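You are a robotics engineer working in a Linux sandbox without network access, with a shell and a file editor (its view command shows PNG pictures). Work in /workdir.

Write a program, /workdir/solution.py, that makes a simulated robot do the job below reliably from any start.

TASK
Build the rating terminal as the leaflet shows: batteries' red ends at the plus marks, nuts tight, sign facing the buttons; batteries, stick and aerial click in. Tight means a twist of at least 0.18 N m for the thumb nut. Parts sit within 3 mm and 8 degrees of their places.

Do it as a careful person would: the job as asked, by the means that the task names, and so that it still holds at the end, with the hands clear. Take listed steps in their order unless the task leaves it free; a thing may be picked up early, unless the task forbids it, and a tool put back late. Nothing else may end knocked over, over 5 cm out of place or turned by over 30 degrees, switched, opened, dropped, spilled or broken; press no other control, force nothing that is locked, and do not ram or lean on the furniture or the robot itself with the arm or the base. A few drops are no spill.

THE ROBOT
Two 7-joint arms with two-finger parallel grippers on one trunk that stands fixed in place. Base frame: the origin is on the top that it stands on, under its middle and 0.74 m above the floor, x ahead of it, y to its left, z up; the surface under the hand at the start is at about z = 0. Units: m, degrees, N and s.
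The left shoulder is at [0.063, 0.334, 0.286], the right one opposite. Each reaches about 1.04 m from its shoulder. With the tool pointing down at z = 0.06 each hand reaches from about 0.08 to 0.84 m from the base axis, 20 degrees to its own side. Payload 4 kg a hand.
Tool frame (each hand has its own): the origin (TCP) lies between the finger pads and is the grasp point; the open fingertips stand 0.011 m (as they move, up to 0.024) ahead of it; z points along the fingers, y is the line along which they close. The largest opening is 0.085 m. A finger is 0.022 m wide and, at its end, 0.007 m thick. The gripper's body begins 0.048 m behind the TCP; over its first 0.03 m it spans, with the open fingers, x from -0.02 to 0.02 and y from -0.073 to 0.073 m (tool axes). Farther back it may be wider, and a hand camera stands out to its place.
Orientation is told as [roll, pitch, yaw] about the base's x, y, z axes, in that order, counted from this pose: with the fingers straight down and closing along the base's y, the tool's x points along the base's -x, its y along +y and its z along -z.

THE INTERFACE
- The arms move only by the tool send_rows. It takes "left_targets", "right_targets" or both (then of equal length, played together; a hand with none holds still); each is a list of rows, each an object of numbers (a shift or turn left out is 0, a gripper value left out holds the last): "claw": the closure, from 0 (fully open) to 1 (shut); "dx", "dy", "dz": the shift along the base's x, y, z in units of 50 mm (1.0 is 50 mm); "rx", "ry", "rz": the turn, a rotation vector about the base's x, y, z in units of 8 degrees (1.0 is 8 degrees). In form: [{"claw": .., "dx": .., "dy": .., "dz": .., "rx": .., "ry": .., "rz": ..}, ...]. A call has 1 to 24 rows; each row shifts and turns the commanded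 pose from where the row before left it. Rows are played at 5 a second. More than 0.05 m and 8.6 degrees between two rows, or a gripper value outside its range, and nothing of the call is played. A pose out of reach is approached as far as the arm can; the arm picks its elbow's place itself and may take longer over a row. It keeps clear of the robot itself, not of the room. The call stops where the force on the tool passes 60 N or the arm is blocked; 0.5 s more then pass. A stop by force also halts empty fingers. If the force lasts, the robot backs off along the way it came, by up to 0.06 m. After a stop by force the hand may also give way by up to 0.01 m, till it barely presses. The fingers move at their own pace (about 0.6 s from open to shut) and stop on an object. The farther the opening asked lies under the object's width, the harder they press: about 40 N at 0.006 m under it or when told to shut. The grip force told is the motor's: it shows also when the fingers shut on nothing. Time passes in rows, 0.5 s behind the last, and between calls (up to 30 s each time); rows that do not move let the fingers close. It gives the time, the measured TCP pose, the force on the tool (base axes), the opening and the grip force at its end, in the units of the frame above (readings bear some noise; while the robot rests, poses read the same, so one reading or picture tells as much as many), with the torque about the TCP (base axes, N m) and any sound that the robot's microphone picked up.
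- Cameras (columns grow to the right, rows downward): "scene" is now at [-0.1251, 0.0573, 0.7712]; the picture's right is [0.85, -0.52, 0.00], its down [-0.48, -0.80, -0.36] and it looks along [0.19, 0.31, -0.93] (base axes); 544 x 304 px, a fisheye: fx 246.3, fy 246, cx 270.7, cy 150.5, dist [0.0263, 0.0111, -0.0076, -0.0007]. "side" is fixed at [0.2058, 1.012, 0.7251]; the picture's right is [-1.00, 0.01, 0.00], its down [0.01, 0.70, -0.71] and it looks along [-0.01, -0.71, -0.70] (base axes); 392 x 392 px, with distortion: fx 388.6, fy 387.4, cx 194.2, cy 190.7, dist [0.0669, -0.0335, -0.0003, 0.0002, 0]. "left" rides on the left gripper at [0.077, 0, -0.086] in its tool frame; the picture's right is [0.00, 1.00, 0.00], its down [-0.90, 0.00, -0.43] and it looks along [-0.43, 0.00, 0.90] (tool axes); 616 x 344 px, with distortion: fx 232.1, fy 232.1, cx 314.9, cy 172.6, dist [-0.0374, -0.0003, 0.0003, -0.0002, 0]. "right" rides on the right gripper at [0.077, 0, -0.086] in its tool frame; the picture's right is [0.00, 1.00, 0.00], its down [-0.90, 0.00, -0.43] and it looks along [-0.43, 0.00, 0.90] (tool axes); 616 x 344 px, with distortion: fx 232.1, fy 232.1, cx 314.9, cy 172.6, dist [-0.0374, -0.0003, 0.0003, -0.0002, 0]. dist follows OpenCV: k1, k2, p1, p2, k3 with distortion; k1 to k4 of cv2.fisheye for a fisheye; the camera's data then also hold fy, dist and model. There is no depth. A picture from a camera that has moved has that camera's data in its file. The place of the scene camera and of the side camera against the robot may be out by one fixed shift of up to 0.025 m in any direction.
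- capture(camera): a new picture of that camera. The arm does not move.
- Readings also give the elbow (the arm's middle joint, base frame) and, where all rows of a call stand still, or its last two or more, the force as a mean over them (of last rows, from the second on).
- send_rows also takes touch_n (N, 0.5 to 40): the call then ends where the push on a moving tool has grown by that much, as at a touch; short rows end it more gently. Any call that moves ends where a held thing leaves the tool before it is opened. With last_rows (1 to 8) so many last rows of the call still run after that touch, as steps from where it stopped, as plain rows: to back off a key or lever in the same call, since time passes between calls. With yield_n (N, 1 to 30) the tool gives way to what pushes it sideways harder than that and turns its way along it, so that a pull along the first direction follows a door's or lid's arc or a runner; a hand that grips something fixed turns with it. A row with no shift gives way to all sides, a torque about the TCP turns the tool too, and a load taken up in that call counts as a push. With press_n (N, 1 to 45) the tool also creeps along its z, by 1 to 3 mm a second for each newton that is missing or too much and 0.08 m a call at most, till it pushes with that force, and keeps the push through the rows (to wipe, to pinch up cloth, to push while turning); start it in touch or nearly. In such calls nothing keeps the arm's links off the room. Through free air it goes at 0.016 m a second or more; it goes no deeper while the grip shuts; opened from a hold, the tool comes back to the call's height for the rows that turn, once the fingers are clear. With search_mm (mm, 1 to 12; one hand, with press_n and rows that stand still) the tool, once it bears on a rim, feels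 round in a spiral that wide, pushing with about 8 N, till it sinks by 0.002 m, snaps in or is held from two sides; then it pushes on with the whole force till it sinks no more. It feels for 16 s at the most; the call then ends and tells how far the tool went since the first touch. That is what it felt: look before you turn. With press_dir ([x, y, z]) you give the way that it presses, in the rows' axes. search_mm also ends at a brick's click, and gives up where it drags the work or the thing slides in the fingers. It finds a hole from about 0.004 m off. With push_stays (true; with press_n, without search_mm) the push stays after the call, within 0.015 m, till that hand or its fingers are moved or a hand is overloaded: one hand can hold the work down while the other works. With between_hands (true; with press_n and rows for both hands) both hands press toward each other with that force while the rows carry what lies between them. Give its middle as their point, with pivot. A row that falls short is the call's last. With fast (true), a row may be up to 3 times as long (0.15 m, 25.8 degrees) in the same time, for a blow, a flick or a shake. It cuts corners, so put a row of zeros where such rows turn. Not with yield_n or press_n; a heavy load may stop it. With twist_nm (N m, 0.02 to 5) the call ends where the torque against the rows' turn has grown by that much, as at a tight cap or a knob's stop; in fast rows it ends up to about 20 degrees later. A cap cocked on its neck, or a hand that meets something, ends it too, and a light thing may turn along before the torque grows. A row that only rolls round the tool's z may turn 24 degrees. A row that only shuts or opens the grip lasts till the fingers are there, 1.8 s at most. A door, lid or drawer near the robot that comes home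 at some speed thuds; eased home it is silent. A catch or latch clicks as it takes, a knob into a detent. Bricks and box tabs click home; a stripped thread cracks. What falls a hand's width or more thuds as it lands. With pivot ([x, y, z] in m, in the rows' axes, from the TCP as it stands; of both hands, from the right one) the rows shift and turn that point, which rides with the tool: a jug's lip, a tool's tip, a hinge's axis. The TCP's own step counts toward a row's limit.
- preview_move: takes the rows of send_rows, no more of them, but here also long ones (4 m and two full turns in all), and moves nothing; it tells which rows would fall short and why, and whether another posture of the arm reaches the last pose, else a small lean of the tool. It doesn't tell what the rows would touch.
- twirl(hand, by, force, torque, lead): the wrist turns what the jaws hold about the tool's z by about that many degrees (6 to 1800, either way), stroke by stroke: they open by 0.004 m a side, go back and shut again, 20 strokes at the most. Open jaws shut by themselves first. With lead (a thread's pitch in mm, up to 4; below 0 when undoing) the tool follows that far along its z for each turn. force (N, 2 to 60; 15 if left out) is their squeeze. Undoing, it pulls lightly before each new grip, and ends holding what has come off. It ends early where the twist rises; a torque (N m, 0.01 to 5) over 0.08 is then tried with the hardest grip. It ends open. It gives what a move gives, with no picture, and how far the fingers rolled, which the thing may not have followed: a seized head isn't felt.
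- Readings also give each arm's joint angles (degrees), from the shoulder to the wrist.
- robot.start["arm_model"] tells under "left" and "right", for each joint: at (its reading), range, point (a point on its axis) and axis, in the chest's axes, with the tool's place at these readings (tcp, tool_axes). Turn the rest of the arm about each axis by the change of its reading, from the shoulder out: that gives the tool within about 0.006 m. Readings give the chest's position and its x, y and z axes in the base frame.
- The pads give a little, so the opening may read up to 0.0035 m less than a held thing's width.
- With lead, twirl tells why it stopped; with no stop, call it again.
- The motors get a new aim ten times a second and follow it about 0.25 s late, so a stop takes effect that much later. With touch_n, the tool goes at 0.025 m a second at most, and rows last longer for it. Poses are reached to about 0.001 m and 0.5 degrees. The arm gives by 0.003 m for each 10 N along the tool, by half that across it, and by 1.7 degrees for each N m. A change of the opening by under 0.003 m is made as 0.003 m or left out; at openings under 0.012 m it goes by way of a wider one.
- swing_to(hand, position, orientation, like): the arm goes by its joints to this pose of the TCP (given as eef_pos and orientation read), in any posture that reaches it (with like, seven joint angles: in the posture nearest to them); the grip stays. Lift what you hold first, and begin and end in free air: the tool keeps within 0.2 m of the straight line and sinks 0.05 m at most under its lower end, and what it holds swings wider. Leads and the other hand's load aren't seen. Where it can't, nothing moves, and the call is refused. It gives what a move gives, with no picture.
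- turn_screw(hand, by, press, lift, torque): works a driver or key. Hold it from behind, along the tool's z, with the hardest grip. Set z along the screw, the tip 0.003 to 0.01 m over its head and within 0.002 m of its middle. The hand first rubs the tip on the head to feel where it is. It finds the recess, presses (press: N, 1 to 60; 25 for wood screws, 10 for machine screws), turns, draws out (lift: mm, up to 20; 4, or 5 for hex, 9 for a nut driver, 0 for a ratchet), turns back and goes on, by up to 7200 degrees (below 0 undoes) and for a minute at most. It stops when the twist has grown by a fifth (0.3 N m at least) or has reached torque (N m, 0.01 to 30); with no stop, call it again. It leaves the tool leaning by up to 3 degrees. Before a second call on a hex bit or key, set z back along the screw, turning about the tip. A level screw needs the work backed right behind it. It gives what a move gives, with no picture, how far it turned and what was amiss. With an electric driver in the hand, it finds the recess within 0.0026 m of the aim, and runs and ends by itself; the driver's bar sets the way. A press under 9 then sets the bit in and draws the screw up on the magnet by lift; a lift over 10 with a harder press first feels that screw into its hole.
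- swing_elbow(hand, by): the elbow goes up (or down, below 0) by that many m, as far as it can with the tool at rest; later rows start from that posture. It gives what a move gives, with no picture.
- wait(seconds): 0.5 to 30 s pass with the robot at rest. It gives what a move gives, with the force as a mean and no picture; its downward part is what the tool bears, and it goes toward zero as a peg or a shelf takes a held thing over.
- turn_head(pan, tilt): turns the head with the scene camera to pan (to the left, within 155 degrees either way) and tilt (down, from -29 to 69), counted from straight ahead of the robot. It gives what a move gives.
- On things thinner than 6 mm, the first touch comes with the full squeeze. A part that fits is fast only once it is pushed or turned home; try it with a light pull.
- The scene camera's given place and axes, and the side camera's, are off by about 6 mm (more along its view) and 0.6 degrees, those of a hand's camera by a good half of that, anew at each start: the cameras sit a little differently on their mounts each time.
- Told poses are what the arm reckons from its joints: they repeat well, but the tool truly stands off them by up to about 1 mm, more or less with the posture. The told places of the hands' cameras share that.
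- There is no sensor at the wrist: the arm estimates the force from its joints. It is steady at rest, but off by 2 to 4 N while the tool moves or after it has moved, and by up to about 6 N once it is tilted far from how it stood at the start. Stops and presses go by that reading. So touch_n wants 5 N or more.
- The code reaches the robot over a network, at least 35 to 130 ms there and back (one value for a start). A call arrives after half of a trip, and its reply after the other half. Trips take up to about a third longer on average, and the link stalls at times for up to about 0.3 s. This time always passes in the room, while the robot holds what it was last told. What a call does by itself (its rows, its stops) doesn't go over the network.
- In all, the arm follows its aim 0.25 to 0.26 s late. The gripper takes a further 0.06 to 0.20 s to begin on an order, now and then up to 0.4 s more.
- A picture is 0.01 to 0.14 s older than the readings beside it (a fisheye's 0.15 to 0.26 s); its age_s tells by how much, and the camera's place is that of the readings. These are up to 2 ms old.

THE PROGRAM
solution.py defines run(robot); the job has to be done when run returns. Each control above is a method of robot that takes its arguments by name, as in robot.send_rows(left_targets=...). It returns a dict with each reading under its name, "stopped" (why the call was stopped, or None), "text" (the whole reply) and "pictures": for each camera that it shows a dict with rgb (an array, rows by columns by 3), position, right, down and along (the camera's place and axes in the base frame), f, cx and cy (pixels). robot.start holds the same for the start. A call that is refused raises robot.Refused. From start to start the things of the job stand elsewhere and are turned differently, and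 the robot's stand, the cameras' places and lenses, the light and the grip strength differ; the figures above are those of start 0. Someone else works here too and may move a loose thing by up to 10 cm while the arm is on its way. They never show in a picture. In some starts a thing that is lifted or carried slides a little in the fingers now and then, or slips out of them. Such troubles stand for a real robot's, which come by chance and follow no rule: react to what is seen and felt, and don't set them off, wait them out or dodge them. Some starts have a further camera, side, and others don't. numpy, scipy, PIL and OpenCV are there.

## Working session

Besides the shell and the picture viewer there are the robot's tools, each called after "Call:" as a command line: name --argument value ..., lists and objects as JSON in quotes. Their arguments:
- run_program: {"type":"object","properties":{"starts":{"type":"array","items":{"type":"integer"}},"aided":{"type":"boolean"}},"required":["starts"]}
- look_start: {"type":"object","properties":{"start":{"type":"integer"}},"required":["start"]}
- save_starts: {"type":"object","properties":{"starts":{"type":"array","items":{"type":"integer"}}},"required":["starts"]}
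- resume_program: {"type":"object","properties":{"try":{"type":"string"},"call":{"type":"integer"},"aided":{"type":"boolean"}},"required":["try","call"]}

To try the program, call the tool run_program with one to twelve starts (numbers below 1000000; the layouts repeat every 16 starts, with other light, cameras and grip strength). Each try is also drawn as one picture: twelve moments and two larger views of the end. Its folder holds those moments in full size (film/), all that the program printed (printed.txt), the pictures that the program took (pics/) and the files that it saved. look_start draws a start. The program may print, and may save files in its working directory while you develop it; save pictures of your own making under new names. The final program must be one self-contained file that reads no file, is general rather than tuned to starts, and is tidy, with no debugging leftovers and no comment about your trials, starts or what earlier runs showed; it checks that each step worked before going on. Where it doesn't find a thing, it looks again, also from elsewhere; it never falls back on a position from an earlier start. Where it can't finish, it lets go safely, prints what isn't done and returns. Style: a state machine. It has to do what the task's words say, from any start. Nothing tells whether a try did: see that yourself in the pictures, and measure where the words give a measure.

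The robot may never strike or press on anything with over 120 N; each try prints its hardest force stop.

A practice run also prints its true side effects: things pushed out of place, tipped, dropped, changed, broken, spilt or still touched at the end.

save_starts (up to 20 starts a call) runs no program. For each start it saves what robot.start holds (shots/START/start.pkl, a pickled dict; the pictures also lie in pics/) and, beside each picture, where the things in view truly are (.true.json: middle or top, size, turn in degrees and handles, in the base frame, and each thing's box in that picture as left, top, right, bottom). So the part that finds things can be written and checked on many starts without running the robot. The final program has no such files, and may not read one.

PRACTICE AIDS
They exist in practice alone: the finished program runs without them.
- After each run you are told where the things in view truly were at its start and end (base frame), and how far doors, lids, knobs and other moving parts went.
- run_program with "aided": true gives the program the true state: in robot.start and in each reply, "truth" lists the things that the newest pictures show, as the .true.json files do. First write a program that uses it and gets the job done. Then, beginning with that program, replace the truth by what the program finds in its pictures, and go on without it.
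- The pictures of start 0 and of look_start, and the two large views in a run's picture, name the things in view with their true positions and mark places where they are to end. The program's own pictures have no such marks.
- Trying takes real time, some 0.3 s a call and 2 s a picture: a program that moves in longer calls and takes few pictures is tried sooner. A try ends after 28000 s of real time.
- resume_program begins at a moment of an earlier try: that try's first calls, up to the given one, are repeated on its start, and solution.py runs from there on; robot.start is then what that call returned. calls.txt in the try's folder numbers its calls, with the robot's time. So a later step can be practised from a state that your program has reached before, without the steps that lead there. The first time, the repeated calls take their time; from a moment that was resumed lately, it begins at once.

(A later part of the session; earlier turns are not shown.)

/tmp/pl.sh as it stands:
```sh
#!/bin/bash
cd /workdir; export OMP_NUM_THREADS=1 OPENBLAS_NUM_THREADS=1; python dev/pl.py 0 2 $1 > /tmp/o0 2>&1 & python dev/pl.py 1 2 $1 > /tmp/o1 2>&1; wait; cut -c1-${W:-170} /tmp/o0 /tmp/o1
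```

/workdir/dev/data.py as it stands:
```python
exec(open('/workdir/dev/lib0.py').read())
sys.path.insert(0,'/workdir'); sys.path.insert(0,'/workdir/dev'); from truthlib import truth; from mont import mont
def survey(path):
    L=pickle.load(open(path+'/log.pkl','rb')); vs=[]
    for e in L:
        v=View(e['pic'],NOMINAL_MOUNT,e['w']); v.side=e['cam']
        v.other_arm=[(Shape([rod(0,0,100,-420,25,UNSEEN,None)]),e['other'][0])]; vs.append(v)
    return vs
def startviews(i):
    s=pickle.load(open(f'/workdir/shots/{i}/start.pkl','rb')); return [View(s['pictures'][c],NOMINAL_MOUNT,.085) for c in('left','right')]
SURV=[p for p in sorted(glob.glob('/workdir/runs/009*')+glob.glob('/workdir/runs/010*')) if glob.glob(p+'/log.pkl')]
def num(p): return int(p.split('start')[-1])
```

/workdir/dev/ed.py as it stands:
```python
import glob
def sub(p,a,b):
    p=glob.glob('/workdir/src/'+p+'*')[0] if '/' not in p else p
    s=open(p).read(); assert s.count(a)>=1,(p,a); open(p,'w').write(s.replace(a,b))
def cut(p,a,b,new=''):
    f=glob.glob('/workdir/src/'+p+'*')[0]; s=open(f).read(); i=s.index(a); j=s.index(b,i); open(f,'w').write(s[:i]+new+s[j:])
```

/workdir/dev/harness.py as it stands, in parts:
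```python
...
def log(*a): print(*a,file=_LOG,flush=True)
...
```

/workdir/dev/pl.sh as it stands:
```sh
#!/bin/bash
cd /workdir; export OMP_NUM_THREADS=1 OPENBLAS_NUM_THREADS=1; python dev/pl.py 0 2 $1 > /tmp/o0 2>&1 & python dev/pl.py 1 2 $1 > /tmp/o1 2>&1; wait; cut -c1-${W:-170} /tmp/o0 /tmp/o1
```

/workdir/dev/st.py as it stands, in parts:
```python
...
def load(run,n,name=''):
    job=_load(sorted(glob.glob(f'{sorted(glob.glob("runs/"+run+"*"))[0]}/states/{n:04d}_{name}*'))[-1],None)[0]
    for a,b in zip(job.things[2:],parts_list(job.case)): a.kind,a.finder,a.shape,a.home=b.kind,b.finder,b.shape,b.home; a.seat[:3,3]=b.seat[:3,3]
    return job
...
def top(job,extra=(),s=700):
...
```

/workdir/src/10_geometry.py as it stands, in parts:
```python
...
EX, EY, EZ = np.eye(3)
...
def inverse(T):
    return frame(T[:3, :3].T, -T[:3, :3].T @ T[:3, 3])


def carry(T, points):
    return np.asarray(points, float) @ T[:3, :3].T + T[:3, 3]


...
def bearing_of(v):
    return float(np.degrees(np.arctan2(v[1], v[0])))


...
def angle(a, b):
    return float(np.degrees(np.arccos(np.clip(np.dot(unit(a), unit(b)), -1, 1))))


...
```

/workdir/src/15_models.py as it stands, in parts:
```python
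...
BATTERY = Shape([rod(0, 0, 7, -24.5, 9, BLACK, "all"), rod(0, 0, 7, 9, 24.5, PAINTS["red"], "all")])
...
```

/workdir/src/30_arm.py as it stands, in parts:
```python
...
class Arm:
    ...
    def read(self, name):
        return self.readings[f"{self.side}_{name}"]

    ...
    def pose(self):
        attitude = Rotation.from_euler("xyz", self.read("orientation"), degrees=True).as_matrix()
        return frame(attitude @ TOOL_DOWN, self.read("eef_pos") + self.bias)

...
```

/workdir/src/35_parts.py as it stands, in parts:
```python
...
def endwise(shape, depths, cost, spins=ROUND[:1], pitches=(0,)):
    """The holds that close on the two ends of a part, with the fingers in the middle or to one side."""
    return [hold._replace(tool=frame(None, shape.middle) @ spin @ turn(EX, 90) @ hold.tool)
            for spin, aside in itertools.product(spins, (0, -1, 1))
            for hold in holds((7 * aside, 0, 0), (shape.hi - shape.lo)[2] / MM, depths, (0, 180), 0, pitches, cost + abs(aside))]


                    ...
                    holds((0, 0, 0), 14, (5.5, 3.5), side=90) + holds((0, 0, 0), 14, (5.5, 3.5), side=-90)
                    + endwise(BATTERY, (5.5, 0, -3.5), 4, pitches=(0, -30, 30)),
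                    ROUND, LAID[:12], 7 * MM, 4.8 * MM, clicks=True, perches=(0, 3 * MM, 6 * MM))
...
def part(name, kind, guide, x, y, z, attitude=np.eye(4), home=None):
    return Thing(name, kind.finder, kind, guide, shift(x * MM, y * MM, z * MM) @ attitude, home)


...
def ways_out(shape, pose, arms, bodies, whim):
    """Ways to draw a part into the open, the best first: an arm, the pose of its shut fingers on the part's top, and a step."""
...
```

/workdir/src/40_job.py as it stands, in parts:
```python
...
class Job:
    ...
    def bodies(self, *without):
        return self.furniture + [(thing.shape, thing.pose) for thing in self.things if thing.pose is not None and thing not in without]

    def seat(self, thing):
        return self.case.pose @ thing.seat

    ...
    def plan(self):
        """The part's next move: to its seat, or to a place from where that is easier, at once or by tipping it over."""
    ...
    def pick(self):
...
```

```bash
cd /workdir; cat dev/pl.py; sed -n 1,90p src/15_models.py
```

```text
# planner-only test: pl.py k nproc reps  (parts as they lay and moved by up to 10 cm; right wall jittered)
import sys; A=sys.argv[:]
exec(open('/workdir/dev/st.py').read())
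import zlib
def chain(job,limit=7):
    t=job.part; job.held=None; job.misfits=0; out=[]
    for k in range(limit):
        try: m=job.plan()
        except NoGrasp: return out+['NOGRASP']
        if np.allclose(m.goal,job.seat(t)): return out+[f'{m.arm.side[0]}{m.cost:.0f}']
        out.append(f'{m.arm.side[0]}{m.cost:.0f}>{m.goal[:2,3].round(2)}t{angle(m.goal[:3,2],EZ):.0f}')
        t.pose=moved(m.goal,(0,0,0)); t.tries+=1
        if lies_flat(t.shape,t.pose): t.pose=moved(t.pose,-carry(t.pose,t.shape.corners)[:,2].min()*EZ)
    return out+['LOOP']
fs=[]
for d in sorted(d for p in os.environ.get('R','038 042').split() for d in glob.glob(f'runs/{p}_start*')):
    seen=set()
    for f in sorted(glob.glob(d+'/states/*pick.pkl')): fs.append(f)
n=bad=0; seen=set()
for d in sorted({os.path.dirname(f) for f in fs})[int(A[1])::int(A[2])]:
  for f in sorted(glob.glob(d+'/*pick.pkl')):
    job=_load(f,None)[0]; t=job.part; key=(d,job.parts.index(t))
    if key in seen or os.environ.get('P','') not in t.name: continue
    seen.add(key)
    for a,b in zip(job.things[2:],parts_list(job.case)): a.kind,a.finder,a.shape,a.home=b.kind,b.finder,b.shape,b.home
    p0,e0=t.pose,job.right_end; rng=np.random.default_rng(zlib.crc32(str(key).encode()))
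    for rep in range(int(A[3])):
        job.right_end=e0+rng.uniform(0,.03); job.set_parking(); t.pose=p0; t.tries=0; job.left.barred=[]; job.right.barred=[]
        if rep and t.home is None and isinstance(t.finder,Small):
            for _ in range(50):
                p=moved(p0,rng.uniform(.03,.1)*compass(rng.uniform(0,360))); c=carry(p,t.shape.middle); z=levels(job.bodies(t),c)
                p=moved(p,(z[0]-carry(p,t.shape.corners)[:,2].min())*EZ); b=t.shape.balls(.006); b[:,:3]=carry(p,b[:,:3])
                if len(z)==1 and z[0]<.02 and .03<c[0]<.6 and c[1]>job.right_end+.08 and clearance([shift(0,0,.02)],b+(0,0,0,.008),job.bodies(t)+job.rest,.01)>0: t.pose=p; break
        if os.environ.get('D') and isinstance(t.finder,Small):
            for _ in range(80):
                u=rng.uniform(0,1); c=carry(p0,t.shape.middle)*u+job.seat(t)[:3,3]*(1-u)+rng.normal(size=3)*.05; z=levels(job.bodies(t),c)
                ways=[w for w in t.finder.ways if not w[2] and (min(abs(angle(w[0][:3,2],EZ)-a) for a in (0,90,101,180))<1.5)]; att=turn(EZ,rng.uniform(0,15))@ways[rng.integers(len(ways))][0]
                p=resting(t.shape,att,c,z[0]); b=t.shape.balls(.006); b[:,:3]=carry(p,b[:,:3])
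                if len(z)==1 and z[0]<.02 and .03<c[0]<.6 and c[1]>job.right_end+.08 and clearance([shift(0,0,.02)],b+(0,0,0,.004),job.bodies(t)+job.rest,.01)>0: t.pose=p; break
        c=t.centre; tip=angle(t.pose[:3,2],EZ); t0=time.process_time(); r=chain(job); n+=1
        if len(r)>int(os.environ.get('L',2)) or r[-1] in('LOOP','NOGRASP'): bad+=1; print(d[5:-7],f[-13:-9],t.name,rep,c[:2].round(3),round(tip),*r,flush=True)
print('n',n,'bad',bad)


# --------------------------------------------------------------------------- the things (sizes in mm)

WOOD, WHITE, STEEL, BLACK = (200, 170, 120), (225, 228, 228), (205, 205, 205), (36, 37, 40)
HOLE, SLATE, GREY, BRASS = (6, 6, 8), (105, 113, 124), (132, 139, 149), (185, 145, 35)
UNSEEN = (20, 20, 20)  # marks solids that only hide things: their edges are never matched
PAINTS = {"red": (200, 38, 30), "orange": (230, 120, 20), "yellow": (230, 200, 35), "teal": (22, 150, 160),
          "green": (35, 155, 55), "purple": (105, 38, 165), "blue": (25, 78, 180), "black": BLACK}
BUTTON_COLOURS = ("red", "orange", "yellow", "teal", "green")
SIDES = (-1, 1)
BAYS, BAY_Y, MARK_X, MARK_Y = (-67, 0, 67), 36, 20, 16
FLOOR, RAILS, RIM, PLATE_SEAT = 7.2, 11.6, 28.6, 30
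STUD_X, STUD_Y, BUTTON_Y, BUTTON_PITCH, BLOCK_Y, SOCKET_X = 113, 36, -34, 42, 46, 67
PLATE_TOP, BOARD_TOP, TRAY_TOP = 3.8, 3, 12


def case_shape(close=False):
    """The case. From close by only the inner edges of its end walls are matched: shadow and sheen blur the outer ones."""
    wall, shaded = (130, 140, 155), (70, 78, 92)
    solids = [box(0, 0, 264, 134, 0, FLOOR, SLATE, None)]
    solids += [box(0, BUTTON_Y + side * 15, 236, 6, FLOOR, RAILS, (128, 138, 150), "top") for side in SIDES]
    for side in SIDES:
        solids += [patch(side * 131.21, 0, 0.02, 132.4, RIM, wall)] * close
        solids += [box(0, side * 68.1, 270, 3.8, 0, RIM, wall, "all"),
                   box(side * 133.1, 0, 3.8, 132.4, 0, RIM, wall, None if close else "all"),
                   rod(side * STUD_X, STUD_Y, 7, FLOOR, RIM - 0.1, shaded), rod(side * STUD_X, STUD_Y, 7, RIM - 0.1, RIM, wall, "top"),
                   rod(side * STUD_X, STUD_Y, 2.8, RIM, 44, STEEL), rod(side * 110, BUTTON_Y, 2.3, FLOOR, 21, shaded, None)]
    for x in BAYS:
        solids.append(box(x, BAY_Y, 36, 8, FLOOR, 10.5, BLACK))
        for side in SIDES:
            solids += [patch(x + side * MARK_X, MARK_Y, 9.2, 2.6, FLOOR, (235, 170, 160)),
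                       box(x + side * 27.3, BAY_Y, 2.3, 10, FLOOR, 20.5, shaded, None),
                       patch(x + side * 27.3, BAY_Y, 2.3, 10, 20.5, STEEL)]
            solids += [box(x + side * 18, BAY_Y + across * 9, 5.7, 2.7, FLOOR, 18, BLACK) for across in SIDES]
    return Shape(solids)


def board_shape():
    solids = [box(0, 0, 236, 42, 0, BOARD_TOP, (35, 130, 60), "all", [(side * 110, 0, 2.95) for side in SIDES])]
    solids += [rod(k * BUTTON_PITCH, 0, 8.9, BOARD_TOP, 12, (55, 55, 60), "all", 4.1) for k in range(-2, 3)]
    for side in SIDES:
        solids += [box((k - 1.5) * BUTTON_PITCH, side * 11.1, 9, 6, BOARD_TOP, 4, (50, 52, 55), "top") for k in range(4)]
        solids.append(patch(0, side * 17, 200, 3, BOARD_TOP, (175, 165, 70)))
    return Shape(solids)


def plate_shape():
    holes = [(k * BUTTON_PITCH, BUTTON_Y, 14.7) for k in range(-2, 3)] + [(side * STUD_X, STUD_Y, 3.3) for side in SIDES]
    solids = [box(0, 0, 270, 140, 0, PLATE_TOP, WHITE, "all", holes),
              box(0, BLOCK_Y, 82, 18, PLATE_TOP, 19.8, WHITE), patch(0, BLOCK_Y, 70.6, 4.6, 19.8, BLACK),
              box(-SOCKET_X, BLOCK_Y, 21.6, 13.6, PLATE_TOP, 16.2, (50, 50, 50), "all"), patch(-SOCKET_X, BLOCK_Y, 12.7, 5.3, 16.2, HOLE),
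              rod(SOCKET_X, BLOCK_Y, 6.1, PLATE_TOP, 7.8, BRASS, "all"), rod(SOCKET_X, BLOCK_Y, 2.55, 7.8, 14.8, BRASS)]
    solids += [patch((k - 2) * BUTTON_PITCH, -10, 29.7, 7.6, PLATE_TOP, PAINTS[name]) for k, name in enumerate(BUTTON_COLOURS)]
    return Shape(solids)


def tray_shape():
    solids = [box(0, 0, 250, 210, 0, TRAY_TOP, GREY, "all"), box(0, 85, 84, 20, TRAY_TOP, 28, GREY)]
    solids += [rod(50 * k, -80, 4.3, TRAY_TOP, TRAY_TOP + 0.05, HOLE, "top") for k in range(-2, 3)]
    solids += [box(38 * k + 19, y, 5, 3, TRAY_TOP, 16, GREY, None) for k in range(-3, 3) for y in (-34, -15)]
    return Shape(solids)


def button_shape(paint):
    return Shape([rod(0, 0, 3.7, 0, 7, paint, None), rod(0, 0, 17.15, 7, 10, paint, "all"),
                  rod(0, 0, 14, 10, 24, paint, "flanks"), cone(0, 0, 14, 12.1, 24, 30, paint)])


CASE, CLOSE_CASE, BOARD, PLATE, TRAY = case_shape(), case_shape(close=True), board_shape(), plate_shape(), tray_shape()
BATTERY = Shape([rod(0, 0, 7, -24.5, 9, BLACK, "all"), rod(0, 0, 7, 9, 24.5, PAINTS["red"], "all")])
NUT = Shape([rod(0, 0, 12.8, -2.2, 7, BLACK, "all", 3.2), rod(0, 0, 7, -7, -2.2, BLACK, "all", 3.2)])
STICK = Shape([box(0, 0, 12, 4.5, 0, 9, (165, 165, 170)), box(0, 0, 17.4, 8.6, 9, 41.7, PAINTS["purple"], "all")])
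HELD_STICK = Shape([STICK.solids[0], box(0, 0, 16.6, 7.8, 9.4, 41.3, PAINTS["purple"], "all")])  # its round edges show from close by
AERIAL = Shape([rod(0, 0, 6.3, 0, 28, BLACK, "all"), cone(0, 0, 6.3, 3.9, 28, 79, BLACK)])
SIGN = Shape([box(0, 0, 70, 4, 0, 75, PAINTS["blue"], "all")])
LEAFLET = Shape([box(0, 97 + 6 * k, 424, 194 - 12 * k, 22.5 * k, 22.5 * k + 22.5, UNSEEN, None) for k in range(12)])
SHEET, SHEET_SLOPE = Shape([box(0, 148.5, 420, 297, -1, 0, WHITE, "top")]), 61.5  # the leaflet's front
WALL = Shape([box(0, -500, 3000, 1000, -500, 1500, UNSEEN, None)])
PLATE_REST = Shape([box(0, 100, 136, 276, -100, 100, UNSEEN, None)])  # in the frame of the board that lies on it
FOOTPRINT = np.concatenate([points for points, _ in box(0, 0, 270, 140, 0, 7, UNSEEN, "top").outline(10 * MM)])
TRUNK = Shape([rod(0, 0, 51, 0, 50, UNSEEN, None), rod(0, 0, 44, 50, 88, UNSEEN, None), box(-21, 0, 158, 56, 86, 109, UNSEEN, None),
               box(-25, 0, 85, 34, 109, 400, UNSEEN, None), box(-90, 0, 140, 150, 400, 850, UNSEEN, None)]
              + [rod(60, side * 330, 48, 0, 340, UNSEEN, None) for side in SIDES])

NOMINAL_MOUNT = frame(Rotation.from_euler("ZXZ", (-90, 25.5, 180), degrees=True).as_matrix(), (0.077, 0, -0.0857))
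FULL_OPENING = 0.085
TURNING_HAND = np.array([(*(out * compass(degrees) + z * EZ), 0.023) for out, z in ((0.08, 0.165), (0.068, 0.228))
                         for degrees in range(0, 360, 15)])  # the balls that the camera sweeps through above a nut
```

```bash
cd /workdir; cat > /tmp/e.py <<'E'
exec(open('dev/ed.py').read())
sub('35',"""                    + endwise(BATTERY, (5.5, 0, -3.5), 4, pitches=(0, -30, 30)),""",
"""                    + endwise(BATTERY, [5.5], 4, pitches=(0, -30, 30)) + endwise(BATTERY, [0], 6) + endwise(BATTERY, [-3], 18),""")
E
python /tmp/e.py; cat > /tmp/b.py <<'E'
exec(open('/workdir/dev/st.py').read())
def desc(job,m):
    t=job.part
    idx=[i for i,h in enumerate(t.kind.holds) if np.allclose(h.tool,m.hold.tool)]
    tool=m.pick.tool; c=carry(inverse(tool)@t.pose,t.shape.middle)*1e3
    return f"{m.arm.side} hold {idx} w {m.hold.width*1e3:.0f} cost {m.hold.cost:.1f}/{m.cost:.1f} tilt {angle(tool[:3,2],-EZ):.0f} in tool {np.round(c,1)} at {np.round(t.centre*1e3)} ->", 'seat' if np.allclose(m.goal,job.seat(t)) else np.round(m.goal[:3,3]*1e3)
for run,n in [('046_start100',133),('046_start89',144),('046_start90',156),('046_start90',180),('046_start90',221),('046_start90',250),('046_start90',407),('046_start90',611),('046_start92',164),('046_start92',216),('046_start92',322),('044_start81',135),('044_start81',200),('044_start86',553),('044_start86',639),('043_start74',182),('043_start76',97),('043_start76',136),('043_start76',199)]:
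    job=load(run,n,'pick'); job.part.tries=0; job.left.barred=[]; job.right.barred=[]
    t0=time.process_time()
    try: print(run,n,*desc(job,job.plan()),round(time.process_time()-t0,1))
    except NoGrasp as e: print(run,n,'NOGRASP',round(time.process_time()-t0,1))
E
python /tmp/b.py
```

```text
046_start100 133 left hold [30] w 49 cost 4.4/4.6 tilt 1 in tool [-5.7  0.  18.1] at [232.  56.  18.] -> [444. 364.   7.] 3.2
046_start89 144 right hold [28] w 49 cost 4.0/4.1 tilt 0 in tool [ 0.  -0.  15.8] at [263. -41.  18.] -> [408.  40.   7.] 2.8
046_start90 156 left hold [20] w 14 cost 0.4/8.7 tilt 31 in tool [ 5.7  0.  21.2] at [ 68. -45.   7.] -> seat 1.2
046_start90 180 left hold [32] w 49 cost 4.4/5.5 tilt 30 in tool [ 5.7  0.  18.1] at [ 66. -22.   7.] -> [348. 148.   7.] 4.1
046_start90 221 left hold [44] w 49 cost 5.4/6.9 tilt 30 in tool [-0.4  0.  21.6] at [ 53. -39.   7.] -> [348. 148.   7.] 7.0
046_start90 250 right hold [57] w 49 cost 19.0/22.1 tilt 30 in tool [-7.   0.  24.3] at [ 49. -26.   7.] -> seat 10.1
046_start90 407 left hold [44] w 49 cost 5.4/6.5 tilt 30 in tool [-0.4  0.  21.6] at [ 53. -19.   7.] -> [348. 148.   7.] 8.1
046_start90 611 right hold [57] w 49 cost 19.0/28.0 tilt 30 in tool [-7.   0.  24.3] at [ 43. -32.   7.] -> seat 13.3
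046_start92 164 right hold [31] w 49 cost 4.0/4.1 tilt 1 in tool [ 0.  -0.  15.8] at [425. 102.   7.] -> [492. 100.   7.] 2.6
046_start92 216 right hold [43] w 49 cost 5.0/6.0 tilt 0 in tool [-7.   0.  15.8] at [407.  98.   7.] -> [492. 100.   7.] 4.5
046_start92 322 right hold [43] w 49 cost 5.0/5.9 tilt 0 in tool [-7.   0.  15.8] at [406. 116.   7.] -> [492. 112.   7.] 4.4
044_start81 135 left hold [41] w 49 cost 5.4/6.4 tilt 15 in tool [11.7  0.  14.6] at [303. 305.  14.] -> [384. 172.   7.] 5.6
044_start81 200 right hold [42] w 49 cost 5.4/5.8 tilt 15 in tool [ 0.4  0.  21.6] at [465.  58.   7.] -> [480. -20.   7.] 5.6
044_start86 553 right hold [57] w 49 cost 19.0/22.0 tilt 15 in tool [-7.   0.  24.3] at [248. 123.  14.] -> seat 10.1
044_start86 639 right hold [39] w 49 cost 5.4/22.3 tilt 0 in tool [ 0.4 -0.  21.6] at [253. 111.  13.] -> [144. 124.   7.] 11.9
043_start74 182 left hold [20] w 14 cost 0.4/8.6 tilt 30 in tool [ 5.7 -0.  21.2] at [ 70. -44.   7.] -> seat 1.4
043_start76 97 right hold [29] w 49 cost 4.4/4.6 tilt 8 in tool [ 5.7 -0.  18.1] at [253. -90.   4.] -> [516. 100.   7.] 2.1
043_start76 136 right hold [3] w 14 cost 0.9/7.9 tilt 16 in tool [ 3.8  0.  22.8] at [441. -22.   6.] -> seat 0.4
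043_start76 199 right hold [31] w 49 cost 4.0/4.1 tilt 1 in tool [ 0.   0.  15.8] at [425. 103.   7.] -> [492. 100.   7.] 2.4
```

```bash
cd /workdir; cat > /tmp/e.py <<'E'
exec(open('dev/ed.py').read())
sub('35',""" + endwise(BATTERY, [0], 6) + endwise(BATTERY, [-3], 18),""",""" + endwise(BATTERY, [0], 6),""")
E
python /tmp/e.py; cat > /tmp/b.py <<'E'
exec(open('/workdir/dev/st.py').read())
ims=[]
for run,n in [('046_start90',250),('046_start90',318),('046_start90',611),('046_start90',814),('044_start86',553),('044_start86',684)]:
    job=load(run,n,'pick'); t=job.part; t.tries=0; job.left.barred=[]; job.right.barred=[]
    try: m=job.plan(); print(run,n,'plan',m.cost)
    except NoGrasp as e:
        t0=time.process_time()
        w=next(ways_out(t.shape,t.pose,job.arms,job.bodies(t),1),None)
        print(run,n,'NOGRASP',np.round(t.centre*1e3),round(bearing_of(t.pose[:3,2])),w and (w[0].side,round(angle(w[1][:3,2],-EZ)),np.round(w[2]*1e3)),round(time.process_time()-t0,1))
    ims.append(top(job,[(t.shape,t.pose)],1100)[330:880,560:1200])
cv2.imwrite('/tmp/t.png',np.hstack([ims[0],ims[2]]))
E
python /tmp/b.py
```

```text
046_start90 250 plan 19.36982519112958
046_start90 318 plan 19.915202267777122
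046_start90 611 plan 21.17842784165542
046_start90 814 plan 21.595930649313438
044_start86 553 plan 15.737647316203585
044_start86 684 plan 20.82922382225584
```

View /tmp/t.png

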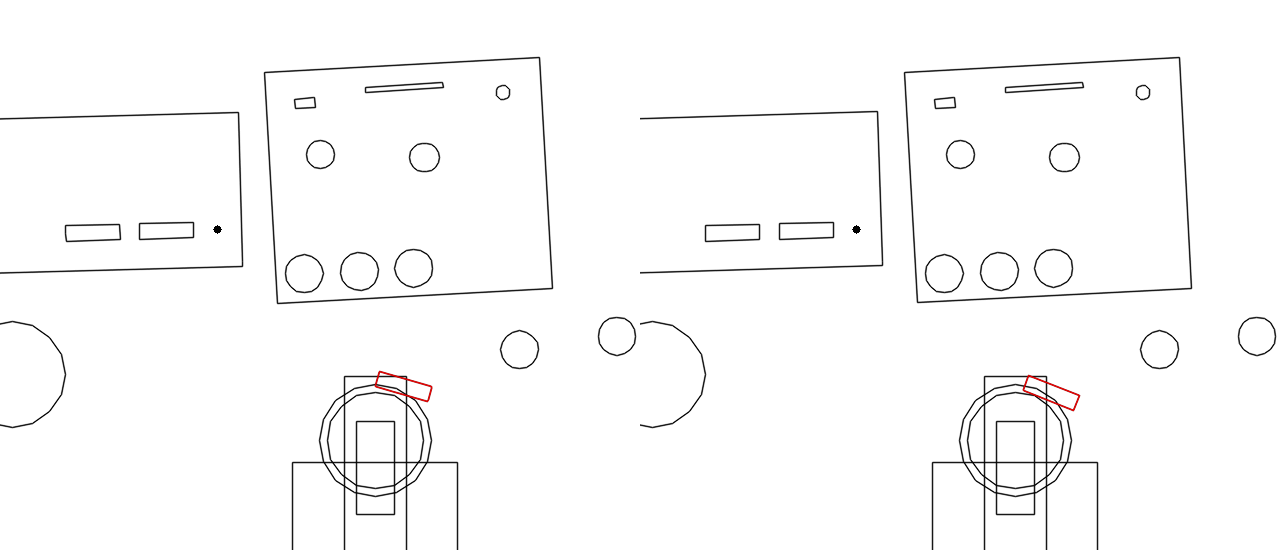

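```bash
cd /workdir; time P=battery R="046" L=3 dev/pl.sh 3; time D=1 P=battery R="044" L=3 dev/pl.sh 2
```

```text
n 54 bad 0
n 54 bad 0
n 30 bad 0
044_start86 0095 battery 1 [ 0.36 -0.19] 90 NOGRASP
n 30 bad 1
real	0m15.976s
user	0m22.430s
sys	0m0.693s

real	0m38.449s
user	0m56.072s
sys	0m0.623s
```

```bash
cd /workdir; for s in 89 100 95 97 103 92; do echo == $s; grep -n "SETBACK" runs/046_start$s/log.txt | cut -c1-110; done; cat runs/046_start95/printed.txt
```

```text
== 89
52:  !! SETBACK stopped in row 9 (right hand): the held thing left the tool; the commanded pose is now the mea
65:  !! SETBACK the battery is not in the hand
77:  !! SETBACK the battery is not in the hand
193:  !! SETBACK the orange button is not in the hand
206:  !! SETBACK the fingers did not take the orange button squarely
215:  !! SETBACK the orange button is not in the hand
245:  !! SETBACK the orange button did not go in
265:  !! SETBACK the orange button is not in its place
283:  !! SETBACK the right arm has no way there
306:  !! SETBACK the right arm has no way there
339:  !! SETBACK the right arm has no way there
358:  !! SETBACK the fingers did not take the orange button squarely
607:  !! SETBACK the sign is not in its place
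== 100
58:  !! SETBACK the battery is not in the hand
71:  !! SETBACK the battery is not in the hand
360:  !! SETBACK the aerial did not go in
382:  !! SETBACK stopped in row 13 (right hand): the held thing left the tool; the commanded pose is now the m
416:  !! SETBACK stopped in row 8 (left hand): the held thing left the tool; the commanded pose is now the mea
452:  !! SETBACK the sign is not in its place
== 95
283:0.0 0.29 0.03 0.07 0.05 0.23 0.2 0.1 0.0 0.32 0.15 0.05 0.2 0.24 0.0 0.07 -0.04 0.24 0.08 0.13 0.03 0.02 -
== 97
339:  !! SETBACK the sign did not go in
== 103
176:  !! SETBACK no grasp takes the teal button further
== 92
90:  !! SETBACK the battery is not in the hand
99:  !! SETBACK the battery is not in the hand
108:  !! SETBACK the battery is not in the hand
126:  !! SETBACK the battery is not in the hand
The terminal is built.
fitted 15 time 1644.8
```

```bash
cd /workdir; sed -n 183,375p runs/046_start89/log.txt | grep -v "swing\|preview" | cut -c1-165
```

```text
     fit#386 seat q=0.82 d [-0.1 -0.1 -0.3] [-0.5 -1.   0. ]
[386 t=585.1] approach orange button  
     cpu 5
[399 t=602.2] pick  [136.98  36.18  15.08] tip27 
     move right seat cost 1.7 tilt 12,15 open 40,40 [  0.51  27.41 -12.69   4.86]
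   #405 613.2 r 1 {} z 49.7 F [-3.0, 0.1, 21.9] w 0.0124 36.9
  !! SETBACK the orange button is not in the hand
[406 t=613.2] recover   
   #410 617.5 r wait {'seconds': 1} z 54.8 F [-0.5, 0.4, 3.9] w 0.0 26.8
[412 t=620.1] seek orange button  
     cpu 13
[418 t=625.6] approach orange button  
     cpu 5
[428 t=650.0] pick  [138.41  33.62  15.51] tip13 
     move right seat cost 0.9 tilt 2,15 open 40,40 [ 0.52 34.33 57.34 18.27]
   #434 662.2 r 1 {} z 40.4 F [-2.3, 0.5, 3.4] w 0.0304 36.8
  !! SETBACK the fingers did not take the orange button squarely
[435 t=663.2] recover   
[436 t=664.6] approach orange button  
     cpu 5
[445 t=671.7] pick  [139.77  33.14  15.05] tip27 
     move right seat cost 2.0 tilt 12,15 open 40,40 [  0.51  27.41 -12.69   4.86]
   #451 682.8 r 1 {} z 41.7 F [-1.1, -0.5, 0.9] w 0.0248 37.0
  !! SETBACK the orange button is not in the hand
[452 t=682.8] recover   
   #453 684.5 r wait {'seconds': 1} z 41.7 F [-1.4, -0.3, 1.1] w 0.0248 36.6
[455 t=686.9] find_case   
     fit#461 guide q=0.68 d [-0.2  1.2 -0. ] [-0.  -0.  -0.1]
     fit#461 guide q=0.68 d [ 0.3  7.3 -0. ] [-0.  -0.  -1.4]
     fit#461 guide q=0.62 d [ -3.2 -16.6  -0. ] [-0.  -0.  -1.2]
     fit#461 guide q=0.34 d [-0.9  1.5  0. ] [-0.   0.  -0.7]
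     cpu 7
[461 t=693.0] seek orange button  
     cpu 4
[467 t=705.9] approach orange button  
     cpu 9
[477 t=719.4] pick  [137.03  29.5   15.45] tip14 
     move right seat cost 1.3 tilt 14,0 open 40,40 [ 0.59 54.33 52.35  0.  ]
   #483 734.4 r 1 {} z 41.4 F [-1.2, -1.3, 1.1] w 0.0284 36.8
     fit#484 held q=0.52 d [5.9 0.1 0.2] [0.5 0.4 0.3]
     fit#484 held q=0.53 d [-1.1  1.4  0.2] [-0.7 -5.2 -1.2]
     fit#487 held q=0.41 d [-0.3  0.1 -0.5] [-0.1 -1.3  0.2]
     fit#487 held q=0.42 d [-1.4  0.  -1.7] [ 0.5 -6.6  0.1]
     fit#490 held q=0.25 d [ 0.2 -0.2  0.2] [-0.   2.  -0.4]
     fit#490 held q=0.25 d [ 0.3 -0.3  0.2] [ 0.5  2.5 -1.3]
     fit#490 guide q=0.79 d [ 0.4 -0.8 -0. ] [-0.   0.  -0.2]
   #492 748.8 r 4 {'touch_n': 9} z 72.7 F [0.0, -0.7, -0.2] w 0.0284 36.7
     fit#493 guide q=0.81 d [-0.  -0.3 -0.1] [-0.   0.   0.2]
   #495 750.9 r 2 {'touch_n': 9} z 66.8 F [0.0, -0.3, -0.1] w 0.0284 37.0
[495 t=750.9] insert   short 9.3
   #496 752.7 r 10 {'touch_n': 6} z 64.9 F [-0.6, -0.8, 0.1] w 0.0284 36.7 stopped in row 6 (right hand): TOUCH
   #497 753.9 r 3 {'press_n': 7} z 64.5 F [-1.7, -2.4, 8.0] w 0.0284 36.7
   #498 765.1 r 3 {'press_n': 10, 'search_mm': 3.5} z 63.2 F [0.4, 2.0, 7.9] w 0.0281 36.8 the right tool went since the first touch: [0.0083, -0.0075, -0.0013]
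  !! SETBACK the orange button did not go in
[499 t=765.9] recover   
   #500 767.5 r wait {'seconds': 1} z 63.2 F [0.3, 3.0, 4.3] w 0.0281 37.1
     fit#502 held q=0.24 d [0.3 0.3 0.8] [ 0.3 -1.4  0.7]
     fit#502 held q=0.55 d [-7.6  0.2 -5.5] [-0.9 -9.4 -0.5]
     fit#505 held q=0.26 d [0.2 0.2 0.6] [ 0.2 -1.9  0.5]
     fit#505 held q=0.54 d [-2.7 -0.  -1.6] [  0.6 -29.5   0.2]
     fit#505 guide q=0.83 d [ 0.2 -0.2 -0. ] [-0.1  0.   0. ]
   #507 779.1 r 4 {'touch_n': 9} z 73.0 F [0.1, -0.2, -0.2] w 0.0281 36.6
     fit#508 guide q=0.85 d [ 0.3 -0.4 -0. ] [-0.1  0.  -0.1]
   #510 781.1 r 2 {'touch_n': 9} z 67.6 F [-0.4, 0.1, 0.2] w 0.0281 36.6
[510 t=781.1] insert   short 10.1
   #511 782.6 r 10 {'touch_n': 6} z 67.6 F [-0.6, -0.2, 0.1] w 0.0281 36.5 stopped in row 4 (right hand): TOUCH
   #512 783.8 r 3 {'press_n': 7} z 67.4 F [-1.6, -2.3, 8.0] w 0.0281 37.3
   #513 788.5 r 3 {'press_n': 10, 'search_mm': 3.5} z 58.8 F [-0.6, -0.7, 0.1] w 0.0281 36.5 the right tool went since the first touch: [-0.0034, -0.0011, -0.0085] s
[513 t=788.5] release   short 1.3
     fit#516 guide q=0.79 d [ 0.4  0.6 -0. ] [-0.1  0.   0.1]
     fit#516 seat q=0.25 d [-0.3 -0.5 -0. ] [-0.7 -0.   0. ]
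     fit#522 guide q=0.65 d [-0.4  0.3 -0.3] [ 0.  -0.  -0.1]
     fit#522 seat q=0.19 d [-0.4  1.4 -0.2] [ 0.1 -0.4 -0. ]
  !! SETBACK the orange button is not in its place
     cpu 5
[522 t=798.3] recover   
[522 t=798.3] approach orange button  
     cpu 37
[546 t=850.8] pick  [284.99 208.67  23.13] tip99 
     move left STAGE [146.72 124.    18.74] cost 26.2 tilt 36,34 open 40,46 [   0.34   42.43 -170.83   30.41]
   #552 868.1 l 1 {} z 40.9 F [2.2, -0.9, 2.4] w 0.0344 36.7
     fit#553 held q=0.40 d [0.4 0.6 0. ] [ 0.1 -0.  -0.1]
     fit#553 held q=0.36 d [-0.2  0.5  0.4] [ 0.4 -0.9 -0.3]
     fit#556 held q=0.65 d [-0.1  0.3 -0.1] [ 0.2 -2.2 -0.8]
[558 t=875.7] set_down   
     fit#559 held q=0.87 d [ 0.  -0.2 -0.1] [ 0.2 -0.2 -1. ]
   #561 881.0 l 24 {'touch_n': 6} z 32.6 F [0.6, 1.4, 1.0] w 0.0344 36.6 stopped in row 18 (left hand): TOUCH
   #562 882.0 l 2 {'press_n': 5} z 32.6 F [0.9, 0.9, 6.6] w 0.0344 37.0
[565 t=885.9] approach orange button  
     noway right 0 ways [ 0.46 -0.32  0.33] 190 -> [0.09 0.17 0.1 ] 180 [   0.53   79.52    9.14    0.      0.55   77.02 -143.71   50.78] [11. 12. 14. 88. -3. 80. 12
  !! SETBACK the right arm has no way there
     cpu 12
[569 t=895.5] recover   
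[571 t=908.4] examine   
     cpu 4
[579 t=918.4] approach orange button  
     noway right 0 ways [0.1  0.13 0.08] 187 -> [ 0.46 -0.32  0.33] 190 [   0.48   67.32 -152.78   57.87    0.53   79.52    9.14    0.  ] [  92.   62.  -39.   99.   
     noway right 0 ways [ 0.46 -0.32  0.33] 190 -> [0.08 0.18 0.1 ] 187 [   0.53   79.52    9.14    0.      0.53   73.69 -145.51   56.45] [ 6. 12.  7. 88. -1. 80. 11
  !! SETBACK the right arm has no way there
     cpu 21
[612 t=980.1] recover   
[614 t=991.9] examine   
[621 t=1000.9] approach orange button  
     cpu 16
[661 t=1058.3] pick  [131.24 135.69  15.81] tip101 
     move right STAGE [119.25 131.36  18.74] cost 10.0 tilt 34,34 open 46,46 [   0.56   68.16 -146.28   27.49]
   #670 1076.2 r 1 {} z 33.1 F [0.4, -1.2, -1.2] w 0.0348 36.8
     fit#671 held q=0.51 d [0.2 0.1 0. ] [-0.3  0.6  1.2]
     fit#671 held q=0.53 d [0.2 0.2 0.1] [-0.9  1.   1. ]
     fit#674 held q=0.84 d [ 0.   0.  -0.1] [ 0.1 -0.1 -0.2]
[679 t=1087.1] set_down   
     fit#680 held q=0.82 d [-0.  -0.1 -0.1] [-0.  0.  0.]
     fit#680 held q=0.82 d [-0.  -0.1 -0. ] [-0.1  0.  -0.1]
     fit#680 held q=0.24 d [3.1 0.1 1.4] [-1.1 -5.6 -2.3]
   #682 1093.0 r 24 {'touch_n': 6} z 32.9 F [1.4, -1.5, -0.2] w 0.0348 36.4 stopped in row 17 (right hand): TOUCH
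   #683 1094.0 r 2 {'press_n': 5} z 32.8 F [1.4, -3.0, 6.5] w 0.0348 37.1
[687 t=1098.8] approach orange button  
     noway right 0 ways [0.16 0.11 0.09] -29 -> [0.08 0.1  0.1 ] 150 [   0.44   47.73  134.5    48.46    0.59   93.5  -152.04   32.5 ] [ 51.  40.  -6. 108. -44.  45.
  !! SETBACK the right arm has no way there
     cpu 6
[688 t=1100.2] recover   
[691 t=1114.9] examine   
     cpu 4
[699 t=1125.0] approach orange button  
[713 t=1147.9] pick  [140.73 132.16  15.06] tip27 
     move right seat cost 1.8 tilt 12,15 open 40,40 [   0.54   40.33 -105.75   20.15]
   #721 1163.3 r 1 {} z 37.2 F [-0.1, -0.7, 0.2] w 0.0369 36.7
  !! SETBACK the fingers did not take the orange button squarely
[722 t=1164.4] recover   
[723 t=1165.8] approach orange button  
```

```bash
cd /workdir; sed -n 262,310p runs/046_start95/log.txt | grep -v "swing\|preview" | cut -c1-400; grep -n "def wrench" -A22 src/30*; grep -n "def twirl" -A14 src/30*
```

```text
[468 t=766.6] approach thumb nut  
     cpu 4
[484 t=787.0] pick  [340.91   5.38  18.73] tip1 
     move left seat cost 0.0 tilt 1,0 open 38,38 [ 0.33 22.61 -5.91  0.  ]
   #490 795.1 l 1 {} z 39.4 F [-0.1, -1.2, 3.9] w 0.026 41.1
     fit#491 held q=0.65 d [-1.   0.1 -0. ] [ 0.2 -0.3 -0. ]
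     fit#491 held q=0.65 d [-0.9  0.1 -0.4] [ 0.7 -1.3 -0. ]
     fit#491 held q=0.93 d [-4.2  0.2 -3.4] [ 1.  -3.4 -0.5]
     fit#494 held q=0.96 d [-0. -0.  0.] [ 0.2 -0.2  0. ]
     fit#497 held q=0.94 d [-0. -0.  0.] [0.1 0.1 0. ]
     fit#497 guide q=0.92 d [ 0.4 -0.2  0. ] [-0.  -0.   0.1]
   #499 802.7 l 4 {'touch_n': 9} z 79.6 F [-0.3, -0.2, 0.4] w 0.026 40.8
     fit#500 guide q=0.84 d [-0.   0.   0.1] [-0.  -0.  -0.1]
   #502 804.7 l 2 {'touch_n': 9} z 74.1 F [-1.4, 0.4, 0.9] w 0.026 40.8
[502 t=804.7] insert   short 12.9
   #503 806.6 l 12 {'touch_n': 6} z 67.0 F [-1.7, -0.7, -0.5] w 0.026 41.1 stopped in row 7 (left hand): TOUCH
[503 t=806.6] tighten   short 5.8
0.18 0.18    #506 twirl 900 z 0.0663 fingers rolled: 900.0 strokes: 6 [-5.1, 42.4, -59.5, 128.1, 57.9, 44.4, 126.1]
   #507 twirl 900 z 0.0642 fingers rolled: 760.0 strokes: 5 [-7.7, 47.0, -65.8, 128.6, 63.4, 49.5, 160.1]
   #508 twirl 608 z 0.0637 fingers rolled: 502.0 strokes: 5 stopped: the twist at the wrist rose to the torque asked for [1.8, 35.8, -47.1, 129.8, 51.8, 34.5, 89.9]
0.0 0.29 0.03 0.07 0.05 0.23 0.2 0.1 0.0 0.32 0.15 0.05 0.2 0.24 0.0 0.07 -0.04 0.24 0.08 0.13 0.03 0.02 -0.13 0.04 0.03 0.25 0.15 0.09 0.07 0.39 0.27 0.13   !! SETBACK the thumb nut did not get tight
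[540 t=1015.2] recover   
[541 t=1016.6] approach thumb nut  
     noway left 13 ways [0.32 0.15 0.1 ] -39 -> [0.4  0.13 0.17] 79 [  0.33  30.22 179.38   1.86   0.43  49.78 -70.59   0.14] [-10.  37. -65. 127.  50.  46. 130.]
     cpu 5
[553 t=1036.5] pick  [316.26 148.3   40.4 ] tip0 
     move left seat cost 0.1 tilt 0,0 open 38,38 [ 0.33 22.65  9.05  0.  ]
   #559 twirl -900 z 0.0627 fingers rolled: -810.0 strokes: 5 [80.1, 41.1, 64.5, 131.4, -56.6, 44.5, -170.3]
   #560 twirl -900 z 0.0651 fingers rolled: -720.0 strokes: 5 [77.3, 38.3, 61.1, 131.7, -55.1, 42.2, -171.1]
   #561 twirl -900 z 0.0731 fingers rolled: -720.0 strokes: 5 stopped: it has come off its thread and is still held [81.5, 40.4, 68.0, 131.6, -56.4, 46.3, -169.2]
   #562 1245.2 l 1 {} z 73.1 F [0.3, -1.0, -0.7] w 0.024 40.2
     fit#563 held q=0.80 d [2.3 0.  0.1] [-0.1  0.4  0. ]
     fit#566 held q=0.87 d [-0.  0.  0.] [-0.1  1.   0. ]
     noway left 13 ways [0.32 0.15 0.12] 15 -> [0.32 0.15 0.09] 109 [   0.34   35.25 -129.42    0.04    0.34   31.59  -33.55    1.86] [  91.   43.   86.  128.  -51.   60. -170.]
     fit#571 held q=0.96 d [-0. -0.  0.] [ 0.   0.4 -0. ]
     fit#571 guide q=0.90 d [-0.9  0.1  0. ] [ 0.1 -0.  -0. ]
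   #573 1268.5 l 5 {'touch_n': 9} z 79.2 F [0.4, -0.6, 1.3] w 0.024 41.0
     fit#574 guide q=0.93 d [-0.2 -0.2 -0. ] [ 0.1 -0.   0. ]
   #576 1270.5 l 2 {'touch_n': 9} z 73.1 F [-0.4, -1.0, 1.1] w 0.024 40.3
[576 t=1270.5] insert   short 12.4
   #577 1272.1 l 12 {'touch_n': 6} z 67.7 F [0.0, -0.4, 2.0] w 0.024 40.7 stopped in row 5 (left hand): TOUCH
   #578 1273.3 l 3 {'press_n': 7} z 67.6 F [-0.1, -1.6, 6.8] w 0.024 40.4
[579 t=1274.1] tighten   short 7.0
0.02 0.0    #582 twirl 900 z 0.0656 fingers rolled: 900.0 strokes: 6 [-9.0, 45.6, -64.6, 128.9, 61.7, 46.6, 153.3]
   #583 twirl 900 z 0.0631 fingers rolled: 730.0 strokes: 5 [-10.7, 48.9, -67.9, 128.6, 63.7, 49.7, 162.1]
   #584 twirl 638 z 0.0622 fingers rolled: 541.0 strokes: 6 stopped: the twist at the wrist rose to the torque asked for [15.3, 29.5, -24.7, 129.8, 26.6, 25.0, 27.3]
265:    def wrench(self, degrees):
266-        """Turns what is between the fingers a little; gives the twist that it bore, by what letting go takes off."""
267-        opening, twists = self.width, []
268-        if self.read("joint angles")[-1] > 130:
269-            self.line(self.aim @ turn(EZ, -40))
270-        self.grip(0)
271-        self.play([self.aim @ turn(EZ, degrees)])
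272-        for width in (0, opening):
273-            twists.append(self.read("torque")[2])
274-            self.grip(width)
275-        return np.mean(twists) - self.read("torque")[2]
276-
277-    def swing(self, goal, posture):
278-        orientation = Rotation.from_matrix(goal[:3, :3] @ TOOL_DOWN).as_euler("xyz", degrees=True)
279-        self.take(self.robot.swing_to(hand=self.side, position=(goal[:3, 3] - self.bias).tolist(),
280-                                      orientation=orientation.tolist(), like=np.array(posture, float).tolist()))
281-        self.aim = self.pose
282-
283-    def untangle(self, goal):
284-        """Rises and goes to the goal by the joints, which brings them back from their ends."""
285-        self.play(between(self.aim, moved(self.aim, max(0, 0.28 - self.aim[2, 3]) * EZ), 0.03))
286-        self.swing(goal, (0, 10, 0, 100, 0, 70, 0))
287-
258:    def twirl(self, degrees, pitch, torque):
259-        """Screws what is between the fingers; gives how far they rolled, and the reason if they stopped short."""
260-        reply = self.robot.twirl(hand=self.side, by=float(degrees), force=25, torque=torque, lead=float(np.copysign(pitch, degrees)))
261-        stopped = self.take(reply)
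262-        self.aim = self.pose
263-        return reply["fingers rolled"], stopped
264-
265-    def wrench(self, degrees):
266-        """Turns what is between the fingers a little; gives the twist that it bore, by what letting go takes off."""
267-        opening, twists = self.width, []
268-        if self.read("joint angles")[-1] > 130:
269-            self.line(self.aim @ turn(EZ, -40))
270-        self.grip(0)
271-        self.play([self.aim @ turn(EZ, degrees)])
272-        for width in (0, opening):
```

```bash
cd /workdir; python - <<'E'
import glob,re,numpy as np
for d in sorted(glob.glob('runs/04[346]_*')):
    L=open(d+'/log.txt').read().split('\n'); out=[]
    for i,l in enumerate(L):
        if 'rose to the torque' in l:
            v=[]
            for t in L[i+1].split():
                try: v.append(float(t))
                except: break
            v=np.array(v); k=len(v)//4*4; 
            off=len(v)-k
            w=[round(float((a[1]+a[2])/2-a[3]),2) for a in v[:k].reshape(-1,4)]
            out.append(f'{w}{"*" if off else ""}')
    print(d[5:],*out)
E
sed -n 310,330p runs/046_start95/log.txt | cut -c1-300
```

```text
043_start72 [0.21, 0.33]* [-0.08, 0.14, 0.28, 0.29, 0.23, 0.31]*
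043_start73 [0.02, 0.1, 0.15, 0.33]* [0.17, 0.31]
043_start74 [0.18, 0.25, 0.28, 0.27, 0.39]* [0.28, 0.31]*
043_start75 [0.19, 0.34]* [0.38]*
043_start76 [0.23, 0.28, 0.21, 0.42] [0.23, 0.28, 0.22, 0.44]*
043_start77 [0.29, 0.19, 0.33]* [0.23, 0.25, 0.26, 0.42]*
043_start78
043_start79 [0.22, 0.44]* [0.18, 0.33]*
043_start84 [0.14, 0.3, 0.23, 0.32]* [-0.08, 0.03, 0.2, 0.19, 0.21, 0.23, 0.48]*
044_start80 [-0.07, 0.15, 0.08, 0.21, 0.26, 0.18, 0.03]* [0.14, 0.24, 0.25, 0.5]*
044_start81 [0.35]* [0.3, 0.22, 0.26, 0.29, 0.4]*
044_start82 [0.22, 0.2, 0.62]* [0.39]*
044_start83 [0.24, 0.26, 0.42]* [0.22, 0.3, 0.37]*
044_start85 [0.18, 0.4]* [0.02, 0.16, 0.17, 0.29, 0.16, 0.34]*
044_start86
044_start87 [0.3, 0.27, 0.41] [0.29, 0.22, 0.39]*
044_start91 [0.03, 0.12, 0.08, 0.31, 0.23, 0.38]* [0.26, 0.31]*
044_start93 [0.41]* [0.2, 0.28, 0.39]*
044_start94 [0.35]* [0.18, 0.38]*
046_start100 [0.12, 0.34]* [0.2, 0.17, 0.23, 0.43]*
046_start102 [0.24, 0.32]* [0.28, 0.32]*
046_start103 [0.3, 0.34] [0.27, 0.34]*
046_start88 [0.26, 0.25, 0.31]* [0.31]*
046_start89 [0.15, 0.19, 0.42]* [0.28, 0.34]
046_start90
046_start92 [-0.06, 0.05, 0.2, 0.28, 0.35] [0.41]*
046_start95 [0.27, 0.28, 0.34]* [0.09, 0.12, 0.18, 0.05, 0.03, -0.1, 0.11, 0.2] [0.28, 0.39]*
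046_start96 [0.21, 0.34]* [0.3, 0.2, 0.32]*
046_start97 [0.27, 0.38]* [0.32]*
046_start98 [0.28, 0.33]* [0.28, 0.31]*
046_start99 [0.26, 0.26, 0.36]* [0.14, 0.29, 0.35]*
   #584 twirl 638 z 0.0622 fingers rolled: 541.0 strokes: 6 stopped: the twist at the wrist rose to the torque asked for [15.3, 29.5, -24.7, 129.8, 26.6, 25.0, 27.3]
0.13 0.54 0.35 0.17 0.26 0.61 0.52 0.17 0.2    #594 swing l [  0.  10.   0. 100.   0.  70.   0.] [-34.  -0.  33.  -7.  -5.   9.   8.] [-0.5  0.5  0.2]
[594 t=1476.6] approach memory stick  
[601 t=1485.3] pick  [387.96  50.17  24.96] tip2 
     move left seat cost 0.2 tilt 2,0 open 21,21 [  0.28  22.12 -85.94   0.  ]
   #607 1492.4 l 1 {} z 49.1 F [0.0, -2.1, 1.6] w 0.0089 41.2
     fit#608 held q=0.85 d [ 0.1  0.1 -0. ] [-0.1 -0.4  0.3]
     fit#611 held q=0.91 d [ 0.  -0.  -0.1] [-0.  -1.7 -0. ]
     fit#614 held q=0.85 d [0.2 0.  0. ] [-0.3 -0.9 -0.3]
     fit#614 guide q=0.97 d [-0.1  0.5 -0.1] [ 0.1 -0.1 -0. ]
   #616 1499.9 l 4 {'touch_n': 9} z 100.7 F [1.7, -0.3, 1.7] w 0.0089 40.6
     fit#617 guide q=0.98 d [ 0.  -0.3 -0.1] [ 0.1 -0.1  0. ]
   #619 1501.8 l 2 {'touch_n': 9} z 94.6 F [0.1, -1.0, 1.2] w 0.0089 40.8
[619 t=1501.8] insert   short 10.1
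   #620 1503.7 l 10 {'touch_n': 6} z 89.8 F [-1.1, -1.1, 1.2] w 0.0089 40.8 stopped in row 6 (left hand): TOUCH
   #621 1504.8 l 3 {'press_n': 7} z 89.8 F [-2.0, -1.2, 7.6] w 0.0089 40.5
   #622 1506.5 l 5 {'press_n': 25} z 84.1 F [-4.3, -0.9, 25.1] w 0.0089 40.7 heard: snap
[623 t=1507.3] release   short -0.4
[625 t=1509.4] approach aerial  
[634 t=1520.3] pick  [ 386.63 -129.65   51.15] tip0 
     move right seat cost 0.0 tilt 0,0 open 25,25 [ 0.6  57.09  0.39  0.  ]
```

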